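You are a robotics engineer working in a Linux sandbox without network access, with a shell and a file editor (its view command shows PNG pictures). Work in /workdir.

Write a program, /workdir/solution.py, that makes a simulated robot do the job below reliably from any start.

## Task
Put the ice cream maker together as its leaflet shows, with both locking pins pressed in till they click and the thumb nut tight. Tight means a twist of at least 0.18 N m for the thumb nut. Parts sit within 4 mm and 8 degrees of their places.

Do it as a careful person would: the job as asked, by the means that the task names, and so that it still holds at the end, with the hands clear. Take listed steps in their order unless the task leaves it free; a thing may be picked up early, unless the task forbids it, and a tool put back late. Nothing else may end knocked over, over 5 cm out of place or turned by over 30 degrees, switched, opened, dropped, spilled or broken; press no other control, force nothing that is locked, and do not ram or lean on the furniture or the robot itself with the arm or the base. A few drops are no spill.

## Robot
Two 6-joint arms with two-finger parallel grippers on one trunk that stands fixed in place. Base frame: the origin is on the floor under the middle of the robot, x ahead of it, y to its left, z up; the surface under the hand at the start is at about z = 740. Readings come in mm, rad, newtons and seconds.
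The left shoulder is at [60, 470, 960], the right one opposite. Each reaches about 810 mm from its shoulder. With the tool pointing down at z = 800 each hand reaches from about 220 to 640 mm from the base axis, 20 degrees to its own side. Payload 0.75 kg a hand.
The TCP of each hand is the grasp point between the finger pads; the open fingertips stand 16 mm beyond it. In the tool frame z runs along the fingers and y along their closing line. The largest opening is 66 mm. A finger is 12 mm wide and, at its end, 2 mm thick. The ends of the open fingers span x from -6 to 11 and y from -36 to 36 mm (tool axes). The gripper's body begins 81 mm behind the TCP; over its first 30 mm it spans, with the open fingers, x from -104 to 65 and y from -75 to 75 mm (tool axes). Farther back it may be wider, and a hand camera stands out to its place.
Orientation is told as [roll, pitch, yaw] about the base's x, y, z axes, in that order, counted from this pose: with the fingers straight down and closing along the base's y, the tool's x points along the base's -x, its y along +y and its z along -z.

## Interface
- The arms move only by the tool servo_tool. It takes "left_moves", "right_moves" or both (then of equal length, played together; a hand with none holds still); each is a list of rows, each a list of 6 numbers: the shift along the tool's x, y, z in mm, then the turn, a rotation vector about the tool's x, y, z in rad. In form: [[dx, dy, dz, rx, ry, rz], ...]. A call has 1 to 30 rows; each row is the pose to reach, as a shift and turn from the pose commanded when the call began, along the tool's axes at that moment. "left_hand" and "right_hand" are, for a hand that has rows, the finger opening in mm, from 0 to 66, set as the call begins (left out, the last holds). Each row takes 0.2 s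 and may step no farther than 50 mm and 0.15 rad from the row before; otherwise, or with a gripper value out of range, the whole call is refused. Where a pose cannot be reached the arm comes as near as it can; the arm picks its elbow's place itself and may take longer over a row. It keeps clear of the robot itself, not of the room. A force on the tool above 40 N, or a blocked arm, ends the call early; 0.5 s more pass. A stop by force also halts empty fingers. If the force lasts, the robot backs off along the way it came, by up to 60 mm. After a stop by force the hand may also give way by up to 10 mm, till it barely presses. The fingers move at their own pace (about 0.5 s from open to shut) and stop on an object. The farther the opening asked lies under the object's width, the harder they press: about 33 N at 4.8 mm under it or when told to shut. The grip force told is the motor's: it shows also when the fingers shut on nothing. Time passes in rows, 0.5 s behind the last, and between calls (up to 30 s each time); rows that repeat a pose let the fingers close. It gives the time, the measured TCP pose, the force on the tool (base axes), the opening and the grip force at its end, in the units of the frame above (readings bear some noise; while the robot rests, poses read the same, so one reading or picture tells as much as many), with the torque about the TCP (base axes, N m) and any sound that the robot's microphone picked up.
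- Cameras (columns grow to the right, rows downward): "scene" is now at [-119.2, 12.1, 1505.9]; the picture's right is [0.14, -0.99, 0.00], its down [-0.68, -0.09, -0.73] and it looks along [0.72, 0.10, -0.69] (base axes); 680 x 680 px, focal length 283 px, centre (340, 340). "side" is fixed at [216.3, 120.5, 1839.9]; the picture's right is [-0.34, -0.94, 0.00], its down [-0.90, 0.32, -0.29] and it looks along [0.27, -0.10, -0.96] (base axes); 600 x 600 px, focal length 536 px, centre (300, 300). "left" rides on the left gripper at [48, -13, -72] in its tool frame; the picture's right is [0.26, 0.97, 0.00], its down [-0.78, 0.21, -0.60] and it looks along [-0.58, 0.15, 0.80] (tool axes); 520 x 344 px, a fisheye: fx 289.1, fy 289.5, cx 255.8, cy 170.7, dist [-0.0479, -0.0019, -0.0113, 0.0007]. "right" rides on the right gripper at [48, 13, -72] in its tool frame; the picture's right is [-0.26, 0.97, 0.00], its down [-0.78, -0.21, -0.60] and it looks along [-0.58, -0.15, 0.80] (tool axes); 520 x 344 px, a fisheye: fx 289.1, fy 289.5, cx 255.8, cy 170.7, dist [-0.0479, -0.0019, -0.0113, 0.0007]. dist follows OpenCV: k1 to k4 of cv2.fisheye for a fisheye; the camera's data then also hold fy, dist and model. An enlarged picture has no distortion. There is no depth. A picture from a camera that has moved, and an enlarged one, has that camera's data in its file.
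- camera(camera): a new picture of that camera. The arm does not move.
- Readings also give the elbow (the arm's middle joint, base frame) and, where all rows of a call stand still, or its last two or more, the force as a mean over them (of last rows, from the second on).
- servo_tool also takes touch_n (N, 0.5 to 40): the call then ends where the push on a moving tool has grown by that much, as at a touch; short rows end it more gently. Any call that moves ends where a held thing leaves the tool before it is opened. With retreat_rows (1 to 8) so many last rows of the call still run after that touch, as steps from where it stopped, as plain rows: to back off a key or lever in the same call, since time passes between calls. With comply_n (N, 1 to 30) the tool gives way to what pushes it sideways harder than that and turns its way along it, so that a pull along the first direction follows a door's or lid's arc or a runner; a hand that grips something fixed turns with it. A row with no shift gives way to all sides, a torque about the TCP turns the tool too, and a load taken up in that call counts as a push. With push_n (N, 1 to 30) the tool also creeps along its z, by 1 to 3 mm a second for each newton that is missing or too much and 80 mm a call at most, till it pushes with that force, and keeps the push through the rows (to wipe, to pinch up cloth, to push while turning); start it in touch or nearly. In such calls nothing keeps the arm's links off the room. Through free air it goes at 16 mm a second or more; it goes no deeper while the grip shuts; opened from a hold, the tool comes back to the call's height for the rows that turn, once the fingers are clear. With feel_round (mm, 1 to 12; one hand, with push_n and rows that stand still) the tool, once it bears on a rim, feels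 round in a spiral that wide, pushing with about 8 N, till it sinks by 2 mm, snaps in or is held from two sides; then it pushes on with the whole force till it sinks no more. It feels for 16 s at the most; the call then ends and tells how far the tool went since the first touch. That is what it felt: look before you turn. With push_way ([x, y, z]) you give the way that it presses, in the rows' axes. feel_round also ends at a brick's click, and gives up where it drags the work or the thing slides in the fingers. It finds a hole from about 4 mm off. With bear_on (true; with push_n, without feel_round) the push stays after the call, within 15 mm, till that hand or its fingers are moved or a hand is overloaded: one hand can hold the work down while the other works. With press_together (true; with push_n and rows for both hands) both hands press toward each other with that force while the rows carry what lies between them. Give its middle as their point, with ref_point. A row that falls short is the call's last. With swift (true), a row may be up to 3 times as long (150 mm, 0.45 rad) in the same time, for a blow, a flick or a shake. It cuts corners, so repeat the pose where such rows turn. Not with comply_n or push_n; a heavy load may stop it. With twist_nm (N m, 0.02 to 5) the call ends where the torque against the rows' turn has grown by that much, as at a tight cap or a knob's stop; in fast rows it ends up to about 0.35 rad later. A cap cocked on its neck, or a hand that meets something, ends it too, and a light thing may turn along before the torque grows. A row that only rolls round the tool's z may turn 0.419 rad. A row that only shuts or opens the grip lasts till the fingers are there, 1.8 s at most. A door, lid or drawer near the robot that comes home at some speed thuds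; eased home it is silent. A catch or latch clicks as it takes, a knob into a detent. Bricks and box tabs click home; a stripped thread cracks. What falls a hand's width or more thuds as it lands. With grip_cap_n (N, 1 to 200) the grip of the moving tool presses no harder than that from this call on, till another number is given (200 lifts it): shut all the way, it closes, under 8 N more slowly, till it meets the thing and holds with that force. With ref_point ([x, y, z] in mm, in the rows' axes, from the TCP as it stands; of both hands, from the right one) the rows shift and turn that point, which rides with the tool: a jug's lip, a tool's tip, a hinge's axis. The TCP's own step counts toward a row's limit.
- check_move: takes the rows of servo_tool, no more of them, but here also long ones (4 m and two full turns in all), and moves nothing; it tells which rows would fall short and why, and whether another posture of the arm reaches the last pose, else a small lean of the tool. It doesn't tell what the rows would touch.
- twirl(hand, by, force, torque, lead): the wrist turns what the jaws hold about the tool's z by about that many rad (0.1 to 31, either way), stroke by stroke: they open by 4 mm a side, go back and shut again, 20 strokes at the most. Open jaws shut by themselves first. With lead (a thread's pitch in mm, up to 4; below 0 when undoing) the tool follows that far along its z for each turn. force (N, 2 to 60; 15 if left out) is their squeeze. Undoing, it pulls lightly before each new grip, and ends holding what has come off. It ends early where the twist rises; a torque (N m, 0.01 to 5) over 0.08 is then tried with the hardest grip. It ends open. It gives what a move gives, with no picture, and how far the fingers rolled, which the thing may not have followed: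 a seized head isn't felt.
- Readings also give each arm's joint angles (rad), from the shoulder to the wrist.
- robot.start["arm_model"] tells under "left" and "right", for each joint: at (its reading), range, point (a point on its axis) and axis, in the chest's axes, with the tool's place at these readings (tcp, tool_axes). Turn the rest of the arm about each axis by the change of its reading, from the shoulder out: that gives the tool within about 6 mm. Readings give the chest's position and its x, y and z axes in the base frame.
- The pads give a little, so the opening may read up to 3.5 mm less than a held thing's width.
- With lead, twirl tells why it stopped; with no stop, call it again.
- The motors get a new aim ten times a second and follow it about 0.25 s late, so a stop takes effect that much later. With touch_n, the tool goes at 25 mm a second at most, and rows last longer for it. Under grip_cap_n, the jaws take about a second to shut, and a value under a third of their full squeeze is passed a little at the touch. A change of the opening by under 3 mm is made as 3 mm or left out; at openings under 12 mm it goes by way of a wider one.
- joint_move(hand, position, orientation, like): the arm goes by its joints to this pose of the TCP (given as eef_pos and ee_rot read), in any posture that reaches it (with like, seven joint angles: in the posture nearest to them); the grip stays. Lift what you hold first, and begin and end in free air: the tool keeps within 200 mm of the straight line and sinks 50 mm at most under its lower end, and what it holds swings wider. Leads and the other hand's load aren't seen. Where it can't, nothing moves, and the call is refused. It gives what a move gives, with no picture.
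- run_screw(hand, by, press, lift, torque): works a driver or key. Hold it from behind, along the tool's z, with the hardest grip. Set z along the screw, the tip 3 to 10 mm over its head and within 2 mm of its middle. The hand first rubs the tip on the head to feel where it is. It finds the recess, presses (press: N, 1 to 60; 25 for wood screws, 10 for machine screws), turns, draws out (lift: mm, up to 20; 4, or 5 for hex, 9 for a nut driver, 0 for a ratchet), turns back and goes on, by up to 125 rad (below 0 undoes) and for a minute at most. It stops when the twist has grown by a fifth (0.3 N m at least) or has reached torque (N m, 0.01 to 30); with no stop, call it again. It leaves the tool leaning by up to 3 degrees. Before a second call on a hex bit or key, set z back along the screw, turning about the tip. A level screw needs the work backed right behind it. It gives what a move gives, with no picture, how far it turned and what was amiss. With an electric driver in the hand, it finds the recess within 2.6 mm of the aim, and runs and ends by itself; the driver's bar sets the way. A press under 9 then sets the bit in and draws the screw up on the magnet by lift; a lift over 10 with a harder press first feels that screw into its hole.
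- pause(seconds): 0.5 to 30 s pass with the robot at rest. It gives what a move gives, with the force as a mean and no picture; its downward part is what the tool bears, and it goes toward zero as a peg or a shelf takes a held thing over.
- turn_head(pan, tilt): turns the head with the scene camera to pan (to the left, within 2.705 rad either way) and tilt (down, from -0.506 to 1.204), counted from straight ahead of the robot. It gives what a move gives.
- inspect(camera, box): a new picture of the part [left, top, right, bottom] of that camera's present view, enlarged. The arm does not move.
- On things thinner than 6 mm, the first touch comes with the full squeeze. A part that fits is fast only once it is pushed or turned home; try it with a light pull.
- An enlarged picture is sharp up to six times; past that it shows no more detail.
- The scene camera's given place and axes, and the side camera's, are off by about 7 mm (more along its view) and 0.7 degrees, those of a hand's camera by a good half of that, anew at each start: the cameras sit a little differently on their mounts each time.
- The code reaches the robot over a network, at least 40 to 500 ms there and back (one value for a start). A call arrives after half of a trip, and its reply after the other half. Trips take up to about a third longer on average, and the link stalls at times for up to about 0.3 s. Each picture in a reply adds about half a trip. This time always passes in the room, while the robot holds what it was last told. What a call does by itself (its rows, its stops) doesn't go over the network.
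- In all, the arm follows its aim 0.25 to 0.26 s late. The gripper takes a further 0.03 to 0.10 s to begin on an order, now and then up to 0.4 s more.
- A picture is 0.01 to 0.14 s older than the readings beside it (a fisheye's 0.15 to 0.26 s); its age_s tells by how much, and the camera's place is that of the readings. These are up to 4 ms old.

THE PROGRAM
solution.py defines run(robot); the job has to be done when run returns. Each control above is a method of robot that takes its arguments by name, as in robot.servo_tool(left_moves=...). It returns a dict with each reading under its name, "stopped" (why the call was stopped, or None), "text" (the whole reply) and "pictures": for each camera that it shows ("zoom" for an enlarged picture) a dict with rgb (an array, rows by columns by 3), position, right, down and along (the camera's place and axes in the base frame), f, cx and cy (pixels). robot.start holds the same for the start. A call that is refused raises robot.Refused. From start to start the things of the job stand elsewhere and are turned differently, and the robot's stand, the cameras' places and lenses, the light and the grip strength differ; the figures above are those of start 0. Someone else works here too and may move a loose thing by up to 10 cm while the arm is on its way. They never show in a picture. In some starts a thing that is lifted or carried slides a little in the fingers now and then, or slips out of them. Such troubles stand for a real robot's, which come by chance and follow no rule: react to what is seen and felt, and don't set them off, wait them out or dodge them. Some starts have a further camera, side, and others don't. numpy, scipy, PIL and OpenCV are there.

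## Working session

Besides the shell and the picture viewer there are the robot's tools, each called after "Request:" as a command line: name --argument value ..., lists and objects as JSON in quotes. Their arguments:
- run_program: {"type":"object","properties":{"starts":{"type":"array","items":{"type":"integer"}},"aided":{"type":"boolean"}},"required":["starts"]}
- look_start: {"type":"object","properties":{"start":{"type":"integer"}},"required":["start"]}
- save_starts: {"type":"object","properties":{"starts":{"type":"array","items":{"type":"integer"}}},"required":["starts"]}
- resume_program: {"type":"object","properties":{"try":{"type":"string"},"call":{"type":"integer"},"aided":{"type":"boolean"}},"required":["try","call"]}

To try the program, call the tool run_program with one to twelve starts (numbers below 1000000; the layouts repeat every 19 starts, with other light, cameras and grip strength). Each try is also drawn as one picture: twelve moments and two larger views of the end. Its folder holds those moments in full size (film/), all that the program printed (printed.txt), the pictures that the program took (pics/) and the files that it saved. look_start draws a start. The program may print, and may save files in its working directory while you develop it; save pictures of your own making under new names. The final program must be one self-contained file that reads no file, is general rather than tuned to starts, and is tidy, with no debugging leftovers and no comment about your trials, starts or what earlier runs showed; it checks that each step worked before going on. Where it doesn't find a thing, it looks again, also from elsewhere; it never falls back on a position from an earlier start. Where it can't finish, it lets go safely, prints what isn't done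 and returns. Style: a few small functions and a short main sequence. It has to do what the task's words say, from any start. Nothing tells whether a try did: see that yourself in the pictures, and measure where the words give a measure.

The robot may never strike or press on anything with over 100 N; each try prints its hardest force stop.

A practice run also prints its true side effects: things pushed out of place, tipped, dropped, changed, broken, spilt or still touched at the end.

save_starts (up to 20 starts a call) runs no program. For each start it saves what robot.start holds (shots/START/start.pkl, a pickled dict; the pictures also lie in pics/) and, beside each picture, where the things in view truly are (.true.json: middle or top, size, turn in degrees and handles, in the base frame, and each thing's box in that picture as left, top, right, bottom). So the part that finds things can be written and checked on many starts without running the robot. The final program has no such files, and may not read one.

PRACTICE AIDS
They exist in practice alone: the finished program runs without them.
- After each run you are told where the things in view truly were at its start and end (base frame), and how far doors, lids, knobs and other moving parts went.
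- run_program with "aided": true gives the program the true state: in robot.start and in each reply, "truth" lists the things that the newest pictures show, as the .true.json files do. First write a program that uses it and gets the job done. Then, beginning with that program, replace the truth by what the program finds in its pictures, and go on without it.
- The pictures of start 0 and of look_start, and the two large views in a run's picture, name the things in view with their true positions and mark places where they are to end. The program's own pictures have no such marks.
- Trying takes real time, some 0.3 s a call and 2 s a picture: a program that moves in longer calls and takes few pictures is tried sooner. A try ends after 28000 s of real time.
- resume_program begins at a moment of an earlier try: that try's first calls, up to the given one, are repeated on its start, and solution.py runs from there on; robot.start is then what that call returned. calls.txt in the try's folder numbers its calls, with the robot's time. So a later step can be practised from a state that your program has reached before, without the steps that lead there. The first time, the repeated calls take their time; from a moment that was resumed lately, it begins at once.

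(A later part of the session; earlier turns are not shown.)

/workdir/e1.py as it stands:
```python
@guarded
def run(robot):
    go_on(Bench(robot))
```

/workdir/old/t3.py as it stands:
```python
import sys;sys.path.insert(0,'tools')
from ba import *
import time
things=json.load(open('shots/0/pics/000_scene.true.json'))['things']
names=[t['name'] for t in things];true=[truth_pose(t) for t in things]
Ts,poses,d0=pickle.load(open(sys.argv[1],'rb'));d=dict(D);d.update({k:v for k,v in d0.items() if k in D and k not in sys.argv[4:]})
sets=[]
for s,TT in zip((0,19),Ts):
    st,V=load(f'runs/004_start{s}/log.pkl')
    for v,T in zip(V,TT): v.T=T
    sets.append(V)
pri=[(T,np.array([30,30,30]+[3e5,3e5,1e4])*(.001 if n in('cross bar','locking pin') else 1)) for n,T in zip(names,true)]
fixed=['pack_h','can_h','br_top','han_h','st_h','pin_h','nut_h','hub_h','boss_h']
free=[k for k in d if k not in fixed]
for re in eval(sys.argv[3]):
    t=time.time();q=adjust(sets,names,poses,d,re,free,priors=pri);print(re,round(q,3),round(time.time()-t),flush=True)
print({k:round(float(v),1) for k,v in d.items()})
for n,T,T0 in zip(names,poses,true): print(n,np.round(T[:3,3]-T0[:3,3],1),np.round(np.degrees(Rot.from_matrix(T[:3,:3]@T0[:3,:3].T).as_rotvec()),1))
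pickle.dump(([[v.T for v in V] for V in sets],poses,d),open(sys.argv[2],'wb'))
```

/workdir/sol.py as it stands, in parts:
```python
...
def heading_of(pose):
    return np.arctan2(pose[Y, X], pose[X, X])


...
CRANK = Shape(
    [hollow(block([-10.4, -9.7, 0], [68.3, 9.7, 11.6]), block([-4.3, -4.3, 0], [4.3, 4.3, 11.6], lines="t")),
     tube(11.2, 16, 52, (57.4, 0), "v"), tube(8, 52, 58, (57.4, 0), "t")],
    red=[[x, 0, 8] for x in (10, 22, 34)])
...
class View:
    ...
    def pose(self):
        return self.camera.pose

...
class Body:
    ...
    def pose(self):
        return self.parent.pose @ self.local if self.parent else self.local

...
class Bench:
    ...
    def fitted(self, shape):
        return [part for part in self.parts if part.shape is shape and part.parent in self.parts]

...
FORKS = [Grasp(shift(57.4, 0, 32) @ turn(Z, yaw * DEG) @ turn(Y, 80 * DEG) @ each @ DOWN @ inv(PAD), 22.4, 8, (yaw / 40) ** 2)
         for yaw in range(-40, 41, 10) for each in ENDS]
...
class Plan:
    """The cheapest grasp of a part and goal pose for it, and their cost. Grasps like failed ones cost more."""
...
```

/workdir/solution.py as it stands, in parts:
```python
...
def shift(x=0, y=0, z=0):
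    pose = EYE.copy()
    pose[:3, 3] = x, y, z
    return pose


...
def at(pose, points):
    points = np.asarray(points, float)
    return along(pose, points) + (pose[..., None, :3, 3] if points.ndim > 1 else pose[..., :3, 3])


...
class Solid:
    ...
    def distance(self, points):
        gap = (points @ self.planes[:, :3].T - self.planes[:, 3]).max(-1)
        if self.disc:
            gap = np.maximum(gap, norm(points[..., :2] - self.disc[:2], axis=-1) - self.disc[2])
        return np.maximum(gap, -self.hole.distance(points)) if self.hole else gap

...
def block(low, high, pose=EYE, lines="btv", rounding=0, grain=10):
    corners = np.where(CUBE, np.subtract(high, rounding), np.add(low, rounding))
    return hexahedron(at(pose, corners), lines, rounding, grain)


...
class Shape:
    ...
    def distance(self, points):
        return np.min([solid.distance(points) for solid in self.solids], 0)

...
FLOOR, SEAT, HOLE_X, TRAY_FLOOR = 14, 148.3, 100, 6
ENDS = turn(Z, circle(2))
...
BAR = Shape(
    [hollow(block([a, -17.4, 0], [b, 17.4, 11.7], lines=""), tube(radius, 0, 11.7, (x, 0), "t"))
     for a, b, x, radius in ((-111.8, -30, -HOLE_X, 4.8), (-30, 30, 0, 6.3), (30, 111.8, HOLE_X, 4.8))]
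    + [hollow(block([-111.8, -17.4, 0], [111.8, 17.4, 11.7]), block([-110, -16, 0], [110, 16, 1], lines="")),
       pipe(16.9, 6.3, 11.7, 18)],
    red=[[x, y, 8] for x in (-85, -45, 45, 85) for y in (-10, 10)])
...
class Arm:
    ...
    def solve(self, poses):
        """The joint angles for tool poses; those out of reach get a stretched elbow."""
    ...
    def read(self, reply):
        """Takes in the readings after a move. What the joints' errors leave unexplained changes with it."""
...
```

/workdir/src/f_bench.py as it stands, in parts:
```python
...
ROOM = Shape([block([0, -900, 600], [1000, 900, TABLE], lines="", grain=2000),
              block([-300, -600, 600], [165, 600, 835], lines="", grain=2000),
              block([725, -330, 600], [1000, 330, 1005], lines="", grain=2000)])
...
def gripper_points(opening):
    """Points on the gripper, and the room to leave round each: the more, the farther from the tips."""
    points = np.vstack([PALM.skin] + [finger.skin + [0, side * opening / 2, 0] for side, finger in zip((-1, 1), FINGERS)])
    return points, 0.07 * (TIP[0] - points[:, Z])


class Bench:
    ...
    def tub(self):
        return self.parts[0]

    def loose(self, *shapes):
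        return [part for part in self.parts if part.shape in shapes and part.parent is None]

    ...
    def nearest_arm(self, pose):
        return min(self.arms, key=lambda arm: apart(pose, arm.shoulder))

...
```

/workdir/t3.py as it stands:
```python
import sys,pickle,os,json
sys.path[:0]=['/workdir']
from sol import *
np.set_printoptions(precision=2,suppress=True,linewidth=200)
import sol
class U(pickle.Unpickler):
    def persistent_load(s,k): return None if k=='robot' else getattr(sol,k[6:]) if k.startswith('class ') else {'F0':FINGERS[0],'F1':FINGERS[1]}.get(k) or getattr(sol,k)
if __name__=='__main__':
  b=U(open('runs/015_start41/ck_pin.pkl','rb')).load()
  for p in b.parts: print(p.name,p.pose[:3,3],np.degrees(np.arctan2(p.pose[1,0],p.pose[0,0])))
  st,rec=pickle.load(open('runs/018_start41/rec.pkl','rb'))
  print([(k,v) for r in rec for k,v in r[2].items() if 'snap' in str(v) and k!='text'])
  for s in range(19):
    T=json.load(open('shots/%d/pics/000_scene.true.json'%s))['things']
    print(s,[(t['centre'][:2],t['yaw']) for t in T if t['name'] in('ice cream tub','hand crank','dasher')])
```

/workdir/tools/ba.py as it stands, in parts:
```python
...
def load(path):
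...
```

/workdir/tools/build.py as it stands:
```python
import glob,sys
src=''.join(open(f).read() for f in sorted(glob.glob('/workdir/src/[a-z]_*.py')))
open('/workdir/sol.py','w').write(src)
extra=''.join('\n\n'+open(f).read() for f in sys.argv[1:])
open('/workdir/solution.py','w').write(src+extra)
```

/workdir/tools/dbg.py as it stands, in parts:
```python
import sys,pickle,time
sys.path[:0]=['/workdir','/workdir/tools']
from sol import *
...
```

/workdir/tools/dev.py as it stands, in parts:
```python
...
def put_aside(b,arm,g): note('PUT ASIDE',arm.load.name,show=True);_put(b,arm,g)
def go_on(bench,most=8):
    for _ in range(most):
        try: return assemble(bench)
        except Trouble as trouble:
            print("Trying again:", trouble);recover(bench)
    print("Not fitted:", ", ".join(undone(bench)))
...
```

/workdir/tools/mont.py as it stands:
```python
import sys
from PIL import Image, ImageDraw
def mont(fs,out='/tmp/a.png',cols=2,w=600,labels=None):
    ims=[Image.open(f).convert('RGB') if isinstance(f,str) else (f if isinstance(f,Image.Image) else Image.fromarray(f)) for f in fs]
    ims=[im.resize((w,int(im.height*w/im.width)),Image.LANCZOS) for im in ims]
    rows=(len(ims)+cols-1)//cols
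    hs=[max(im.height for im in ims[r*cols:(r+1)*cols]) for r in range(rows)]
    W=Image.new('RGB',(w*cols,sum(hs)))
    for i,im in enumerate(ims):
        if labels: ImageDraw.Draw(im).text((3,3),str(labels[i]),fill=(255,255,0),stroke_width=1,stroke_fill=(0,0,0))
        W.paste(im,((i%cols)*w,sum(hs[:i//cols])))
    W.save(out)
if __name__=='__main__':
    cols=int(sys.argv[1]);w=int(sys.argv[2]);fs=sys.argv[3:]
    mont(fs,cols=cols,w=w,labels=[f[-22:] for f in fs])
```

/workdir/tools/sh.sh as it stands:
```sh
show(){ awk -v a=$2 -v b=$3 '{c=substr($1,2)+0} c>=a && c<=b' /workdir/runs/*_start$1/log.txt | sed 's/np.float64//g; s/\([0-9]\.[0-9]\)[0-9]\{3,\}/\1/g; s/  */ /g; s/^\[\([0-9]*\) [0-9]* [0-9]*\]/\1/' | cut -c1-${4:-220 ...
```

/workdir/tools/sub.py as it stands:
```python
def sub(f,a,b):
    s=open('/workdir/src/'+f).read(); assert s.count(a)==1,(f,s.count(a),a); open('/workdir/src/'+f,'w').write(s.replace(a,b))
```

```bash
cd /workdir; python3 tools/mont.py 4 400 runs/035_start158/v181.jpg runs/035_start158/v184.jpg runs/035_start158/v185.jpg runs/035_start158/v188.jpg; . tools/sh.sh; show 158 745 814 170 | grep -v " move\|roll"
```

```text
747 grip right 24.40 24.40 0.00 [-0.2, -2.8, -2.6]
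750 pic 172 left f536 tub 0.76 [-0.8 -0.7 0.2 -0. 0.1 0. ]
750 pic 172 left f536 thumb nut 0.62 [ 0.7 0.4 -0.2 -0.1 -0.1 -0.1]
750 pic 173 scene f1864 tub 0.73 [-0.2 0.1 0. -0. -0. 0. ]
750 pic 173 scene f1864 thumb nut 0.78 [-1.4 -1.9 -0.2 -5.7 2.3 -0.1]
750 LOOK thumb nut [ 1.1 -1.6 7. -5.2 -4. 89.9] base [-3.4 -1.3 16.2 -0.6 1.4 4.7] hand TRUE ([311.0, 21.0, 932.0], 122.0, 0) est-true [-2.2 2.3 0.2]
762 grip left 0 25.20 32.80 [5.8, -9.3, 2.9]
767 grip left 35 34.80 0.20 [3.0, -5.7, -1.7]
774 grip left 0 0.00 25.90 [-6.5, 9.4, -5.3]
774 Trouble: the thumb nut is not between the fingers
774 CHECKPOINT trouble_774 call 774
784 pic 174 scene f1073 tub 0.75 [-20.7 31.2 0. -0. 0. -5.6]
785 pic 175 scene f1345 tray 0.81 [-0. -0. 0. -0. -0. 0.]
786 pic 176 scene f1207 tray 0.86 [-0. -0. 0. -0. -0. -0.]
786 CHECKPOINT 14_786 call 786
786 plan right crank [335. -6. 907.] cost 0.83 w 22.40 38.40 pitch 80 q [ 1.6 0.7 1.6 -1.5 1.6 2.3] [ 1.6 0.7 1.6 -1.5 1.6 2.3] 0.1s
789 pic 177 right f753 tub 0.79 [10.9 7.4 1.2 -0.1 0. -4.7]
789 pic 177 right f753 crank 0.68 [-8.1 -1.2 0.6 -3. 0.5 -0.2]
789 SIGHT crank tilt 8 TRUE ([302.0, -9.0, 933.0], 176.0, 7) est-true [-2.5 -4.4 0.6]
791 pic 178 right f765 crank 0.79 [-4.2 -6.9 -0.8 -0.9 1. -3.3]
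791 SIGHT crank tilt 9 TRUE ([302.0, -9.0, 933.0], 176.0, 7) est-true [1.4 2.6 0.7]
796 grip right 24.40 24.40 0.10 [1.2, 8.8, -3.0]
800 pic 179 left f539 tub 0.63 [-10. -7.9 0.5 0. 0.1 5.1]
800 pic 179 left f539 thumb nut 0.54 [ 1.7 0.9 -2.1 1.3 -0.2 -0.5]
800 pic 180 scene f1880 tub 0.74 [-0.2 -0.8 0. -0. -0. -0.2]
800 pic 180 scene f1880 thumb nut 0.72 [ 0.1 -1.2 -0.6 -4.2 0.4 0.5]
800 LOOK thumb nut [ 1.9 -0.3 4.4 -7.7 -6.4 90.7] base [-3.3 -1.1 16.2 -0.6 1.3 3.8] hand TRUE ([334.0, -10.0, 931.0], 94.0, 1) est-true [-1.7 3.1 -1.4]
811 grip left 0 25.60 33.20 [9.6, -15.1, 3.9]
814 TEXT servo_tool ["left joints allow a turn about the tool's z of: [0.349, -5.585]", 'stopped in row 11 (left hand): the held thing left the tool; the commanded pose i
814 Trouble: the left arm stopped: stopped in row 11 (left hand): the held thing left the tool; the commanded pose is now the measured one
814 CHECKPOINT trouble_814 call 814
```

View /tmp/a.png

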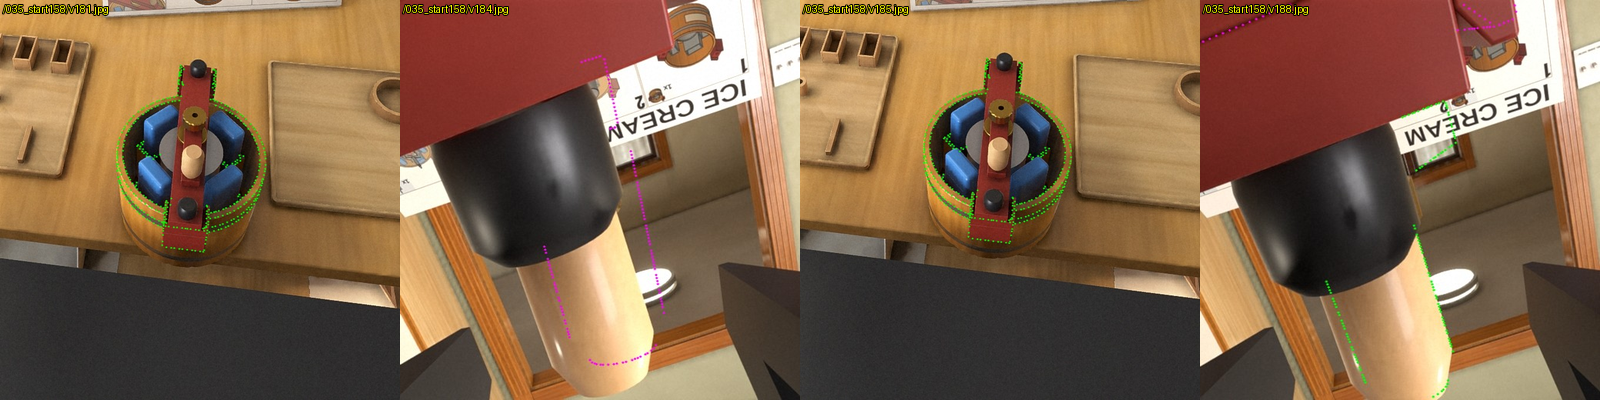

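```bash
cd /workdir; for s in 153 155 157 158 161 162 164 165 166; do grep -h -A12 "plan right crank.*w 22.4" runs/035_start$s/log.txt | grep "plan\|pic.*right.*\(crank\|tub\)" | head -5 | sed 's/^\[\([0-9]*\) [0-9]* [0-9]*\]/\1/; s/  */ /g' | cut -c1-110; done; cat > /tmp/t.py <<'E'
import sys,glob,time;sys.path.insert(0,'/workdir')
from t3 import *
for s in (153,155,157,158,161,162,164,165,166):
    b=U(open(sorted(glob.glob('/workdir/runs/035_start%d/ck_14_*'%s))[0],'rb')).load();crank,=b.fitted(CRANK);b.missed=[]
    out=[]
    for arm in b.arms:
      for flip in (0,1):
        p=Plan(b,arm,crank,crank.pose[None],0,FORKS[flip::2]);H=crank.pose@p.grasp.pose
        out.append('%s%d %.1f cam z %.0f'%(arm.name[0],flip,p.cost,(H@arm.mount)[2,3]-H[2,3]))
    print(s,round(np.degrees(heading_of(crank.pose))),crank.pose[:2,3],out)
E
python3 /tmp/t.py
```

```text
536 plan right crank [319. -5. 908.] cost 0.51 w 22.40 38.40 pitch 80 q [ 1.6 0.6 1.8 -1.6 1.4 2.4] [ 1.6 0.6 
541 pic 138 right f793 tub 0.71 [ 2.3 -0.7 3.4 -0.3 0.2 0.2]
541 pic 138 right f793 crank 0.63 [-2.3 -0.2 -1.5 -0.5 0.4 0.9]
543 pic 139 right f810 crank 0.86 [-2. 0.7 -1.6 1.7 0.2 -0.2]
938 plan right crank [314. -3. 906.] cost 0.67 w 22.40 38.40 pitch 80 q [ 1.6 0.6 1.9 -1.7 1.4 2.4] [ 1.6 0.6 
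943 pic 193 right f833 tub 0.89 [ 1.5 0.5 0.1 -0.3 0.1 -0.9]
943 pic 193 right f833 crank 0.88 [-3.5 2.1 0.6 -0.3 0.6 0.8]
945 pic 194 right f886 crank 0.96 [-0.4 1.1 0.5 0.7 1. -1.3]
1078 plan right crank [319. -6. 909.] cost 4.68 w 22.40 38.40 pitch 80 q [ 1.6 0.6 1.8 -1.7 1.4 2.4] [ 1.6 0.6
858 plan right crank [307. 14. 909.] cost 0.58 w 22.40 38.40 pitch 80 q [ 0.6 0.8 1.4 1.5 1.6 -2.2] [ 0.6 0.8 
862 pic 193 right f813 tub 0.56 [0.1 1.5 1.2 0. 0.1 0.3]
862 pic 193 right f813 crank 0.76 [-0.9 0.3 -0.9 -1.5 0.8 0.4]
864 pic 194 right f806 crank 0.74 [ 1.1 0.3 0.1 -0. 0.1 0.5]
699 plan right crank [313. 6. 907.] cost 0.62 w 22.40 38.40 pitch 80 q [ 1.6 0.7 1.5 -1.5 1.6 2.3] [ 1.6 0.7 1
704 pic 163 right f760 crank 0.82 [ 0.4 -0.4 1.2 -0.4 -0.5 -0.1]
706 pic 164 right f794 crank 0.85 [ 1.9 0.1 -0.7 0.1 0.3 -0.4]
739 plan right crank [310. 23. 906.] cost 2.32 w 22.40 38.40 pitch 80 q [ 1.6 0.8 1.3 -1.4 1.6 2.2] [ 1.6 0.8 
742 pic 170 right f763 tub 0.67 [ 2.9 -0.5 0.3 -0.2 0.1 -0.2]
571 plan right crank [324. -5. 909.] cost 1.70 w 22.40 38.40 pitch 80 q [0.7 0.4 2.2 2.1 1.2 0.4] [0.7 0.4 2.2
576 pic 150 right f729 tub 0.67 [-0.4 -4.2 -1.6 -0.1 0.2 -0.2]
576 pic 150 right f729 crank 0.70 [ 0.2 0.3 -1.4 1.2 -0.3 0.7]
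578 pic 151 right f734 tub 0.73 [-0.9 -1.2 -0.3 0.1 0.1 0.1]
578 pic 151 right f734 crank 0.72 [-0.5 -0.8 -0.2 0.1 -0.1 -0. ]
601 plan right crank [320. -10. 908.] cost 2.26 w 22.40 38.40 pitch 80 q [ 1.4 0.4 2.3 -2.2 1.2 2.8] [ 1.4 0.4
606 pic 157 right f753 crank 0.79 [-2.7 -0.8 1.8 -0.4 0.6 -2.6]
608 pic 158 right f703 crank 0.90 [ 1.3 0.5 -0.5 -0.4 -0.1 -0.4]
563 plan right crank [308. 13. 908.] cost 0.55 w 22.40 38.40 pitch 80 q [ 1.6 0.7 1.6 -1.5 1.5 2.3] [ 1.6 0.7 
567 pic 137 right f755 crank 0.92 [-3.7 4.5 -3.8 1.5 0. 0.4]
569 pic 138 right f735 crank 0.92 [ 0.8 -0.2 0.3 -0.1 0.6 -0.1]
701 plan right crank [310. 11. 905.] cost 4.59 w 22.40 38.40 pitch 80 q [ 1.6 0.7 1.6 -1.6 1.5 2.3] [ 1.6 0.7 
704 pic 144 right f753 tub 0.60 [ 0.5 0.7 -2.3 0.1 -0.2 0.2]
505 plan right crank [315. 9. 908.] cost 1.05 w 22.40 38.40 pitch 80 q [ 1.6 0.8 1.4 -1.5 1.6 2.2] [ 1.6 0.8 1
510 pic 134 right f780 tub 0.73 [-1. -0.7 0.8 -0.1 -0.2 0.1]
510 pic 134 right f780 crank 0.96 [-2.7 -0.7 -1.8 0.9 -0. -0.5]
512 pic 135 right f793 crank 0.93 [ 0.2 -0.1 0.5 -0.8 0.7 0.4]
566 plan right crank [308. 20. 908.] cost 1.24 w 22.40 38.40 pitch 80 q [ 1.6 0.8 1.4 -1.5 1.6 2.2] [ 1.6 0.8 
889 plan right crank [299. -6. 909.] cost 0.35 w 22.40 38.40 pitch 80 q [ 0.6 0.6 1.8 1.5 1.4 -2.3] [ 0.6 0.6 
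893 pic 195 right f804 tub 0.56 [-0.3 0.5 -0.9 0. 0.2 0.4]
893 pic 195 right f804 crank 0.55 [-1.3 4.2 -0.4 -0.6 0. 5.2]
895 pic 196 right f800 crank 0.85 [ 0.2 -0.1 -3. 0.9 0.8 -0.4]
975 plan right crank [291. -3. 908.] cost 0.45 w 22.40 38.40 pitch 80 q [ 0.6 0.6 1.8 1.6 1.4 -2.4] [ 0.6 0.6 
153 -171 [318.59  -5.36] ['l0 92.6 cam z 55', 'l1 0.9 cam z -43', 'r0 103.7 cam z 53', 'r1 0.5 cam z -44']
155 -168 [318.87  -5.84] ['l0 125.0 cam z 55', 'l1 1.3 cam z -46', 'r0 126.5 cam z 51', 'r1 0.7 cam z -44']
157 -52 [307.02  13.65] ['l0 606.3 cam z 55', 'l1 606.2 cam z -43', 'r0 0.8 cam z 54', 'r1 0.6 cam z -43']
158 -180 [312.88   6.08] ['l0 112.9 cam z 53', 'l1 0.5 cam z -42', 'r0 103.7 cam z 56', 'r1 0.6 cam z -45']
161 -108 [324.46  -4.76] ['l0 460.1 cam z 54', 'l1 407.9 cam z -42', 'r0 1.7 cam z 53', 'r1 2.1 cam z -44']
162 -144 [319.9  -10.34] ['l0 80.4 cam z 55', 'l1 3.6 cam z -41', 'r0 80.4 cam z 54', 'r1 2.3 cam z -44']
164 -176 [307.72  13.01] ['l0 91.7 cam z 56', 'l1 0.6 cam z -45', 'r0 103.2 cam z 54', 'r1 0.5 cam z -44']
165 170 [314.89   8.92] ['l0 94.6 cam z 52', 'l1 0.6 cam z -43', 'r0 92.5 cam z 55', 'r1 1.0 cam z -44']
166 -62 [312.65 -35.35] ['l0 606.2 cam z 59', 'l1 606.1 cam z -38', 'r0 0.5 cam z 58', 'r1 0.4 cam z -38']
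```

```bash
cd /workdir; python3 - <<'E'
import sys;sys.path.insert(0,'/workdir/tools')
from sub import sub
sub('f_bench.py','block([-300, -600, 600], [165, 600, 835]','block([-300, -600, 600], [177, 600, 847]')
E
sed -i 's/def go_on(bench,most=8)/def go_on(bench,most=10)/' tools/dev.py
python3 tools/build.py; python3 /tmp/t.py | cut -c1-200 | head -3; cat > /tmp/t2.py <<'E'
import sys,glob,time;sys.path.insert(0,'/workdir')
from t3 import *
for f in ('159/ck_7_345','159/ck_7_278','161/ck_7_278'):
    b=U(open('/workdir/runs/035_start%s.pkl'%f,'rb')).load()
    bar,=b.loose(BAR);arm=b.nearest_arm(bar.pose)
    t=time.time();p=Plan(b,arm,bar,b.tub.pose@shift(z=SEAT)@ENDS,210-SEAT)
    g=p.grasp;H=bar.pose@g.pose
    print(f,'cost',p.cost,g.width,g.opening,g.pose[:3,1],g.pose[:3,2],arm.solve(bar.pose@g.pose),arm.solve(p.goal@g.pose),[ROOM.solids[1].distance(at(H@shift(z=-d),gripper_points(g.opening)[0])).min().round() for d in (0,22,50)])
E
python3 /tmp/t2.py; sed -n '/^def find_crank/,/^def recover/p' src/h_job.py | head -120 >/dev/null; python3 tools/build.py tools/dev.py e1.py; python3 -c "import ast;ast.parse(open('solution.py').read())"; cp -r src old/src_036
```

```text
153 -171 [318.59  -5.36] ['l0 212.6 cam z 55', 'l1 0.9 cam z -43', 'r0 223.7 cam z 53', 'r1 0.5 cam z -44']
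155 -168 [318.87  -5.84] ['l0 245.0 cam z 55', 'l1 1.3 cam z -46', 'r0 246.5 cam z 51', 'r1 0.7 cam z -44']
157 -52 [307.02  13.65] ['l0 606.3 cam z 55', 'l1 606.2 cam z -43', 'r0 0.8 cam z 54', 'r1 0.6 cam z -43']
159/ck_7_345 cost 7.245958943433218 33.8 49.8 [-0.87  0.5   0.  ] [-0.07 -0.12 -0.99] [-0.81  0.36  2.23 -0.09  0.71 -0.23] [-1.12  0.55  1.25  0.11  1.24  2.32] [np.float64(11.0), np.float64(22.0), np.float64(35.0)]
159/ck_7_278 cost 11.486527962032627 33.8 49.8 [ 1. -0. -0.] [ 0.    0.28 -0.96] [-0.61  0.16  2.56  0.21  0.33 -0.82] [-1.14  0.5   1.38  0.29  1.21  1.74] [np.float64(18.0), np.float64(19.0), np.float64(34.0)]
161/ck_7_278 cost 14.633478877430536 33.8 49.8 [ 0.87 -0.5  -0.  ] [ 0.2   0.35 -0.91] [-0.82  0.27  2.38  0.42  0.6  -0.7 ] [-1.13  0.44  1.51  0.23  0.82  2.59] [np.float64(14.0), np.float64(16.0), np.float64(32.0)]
```

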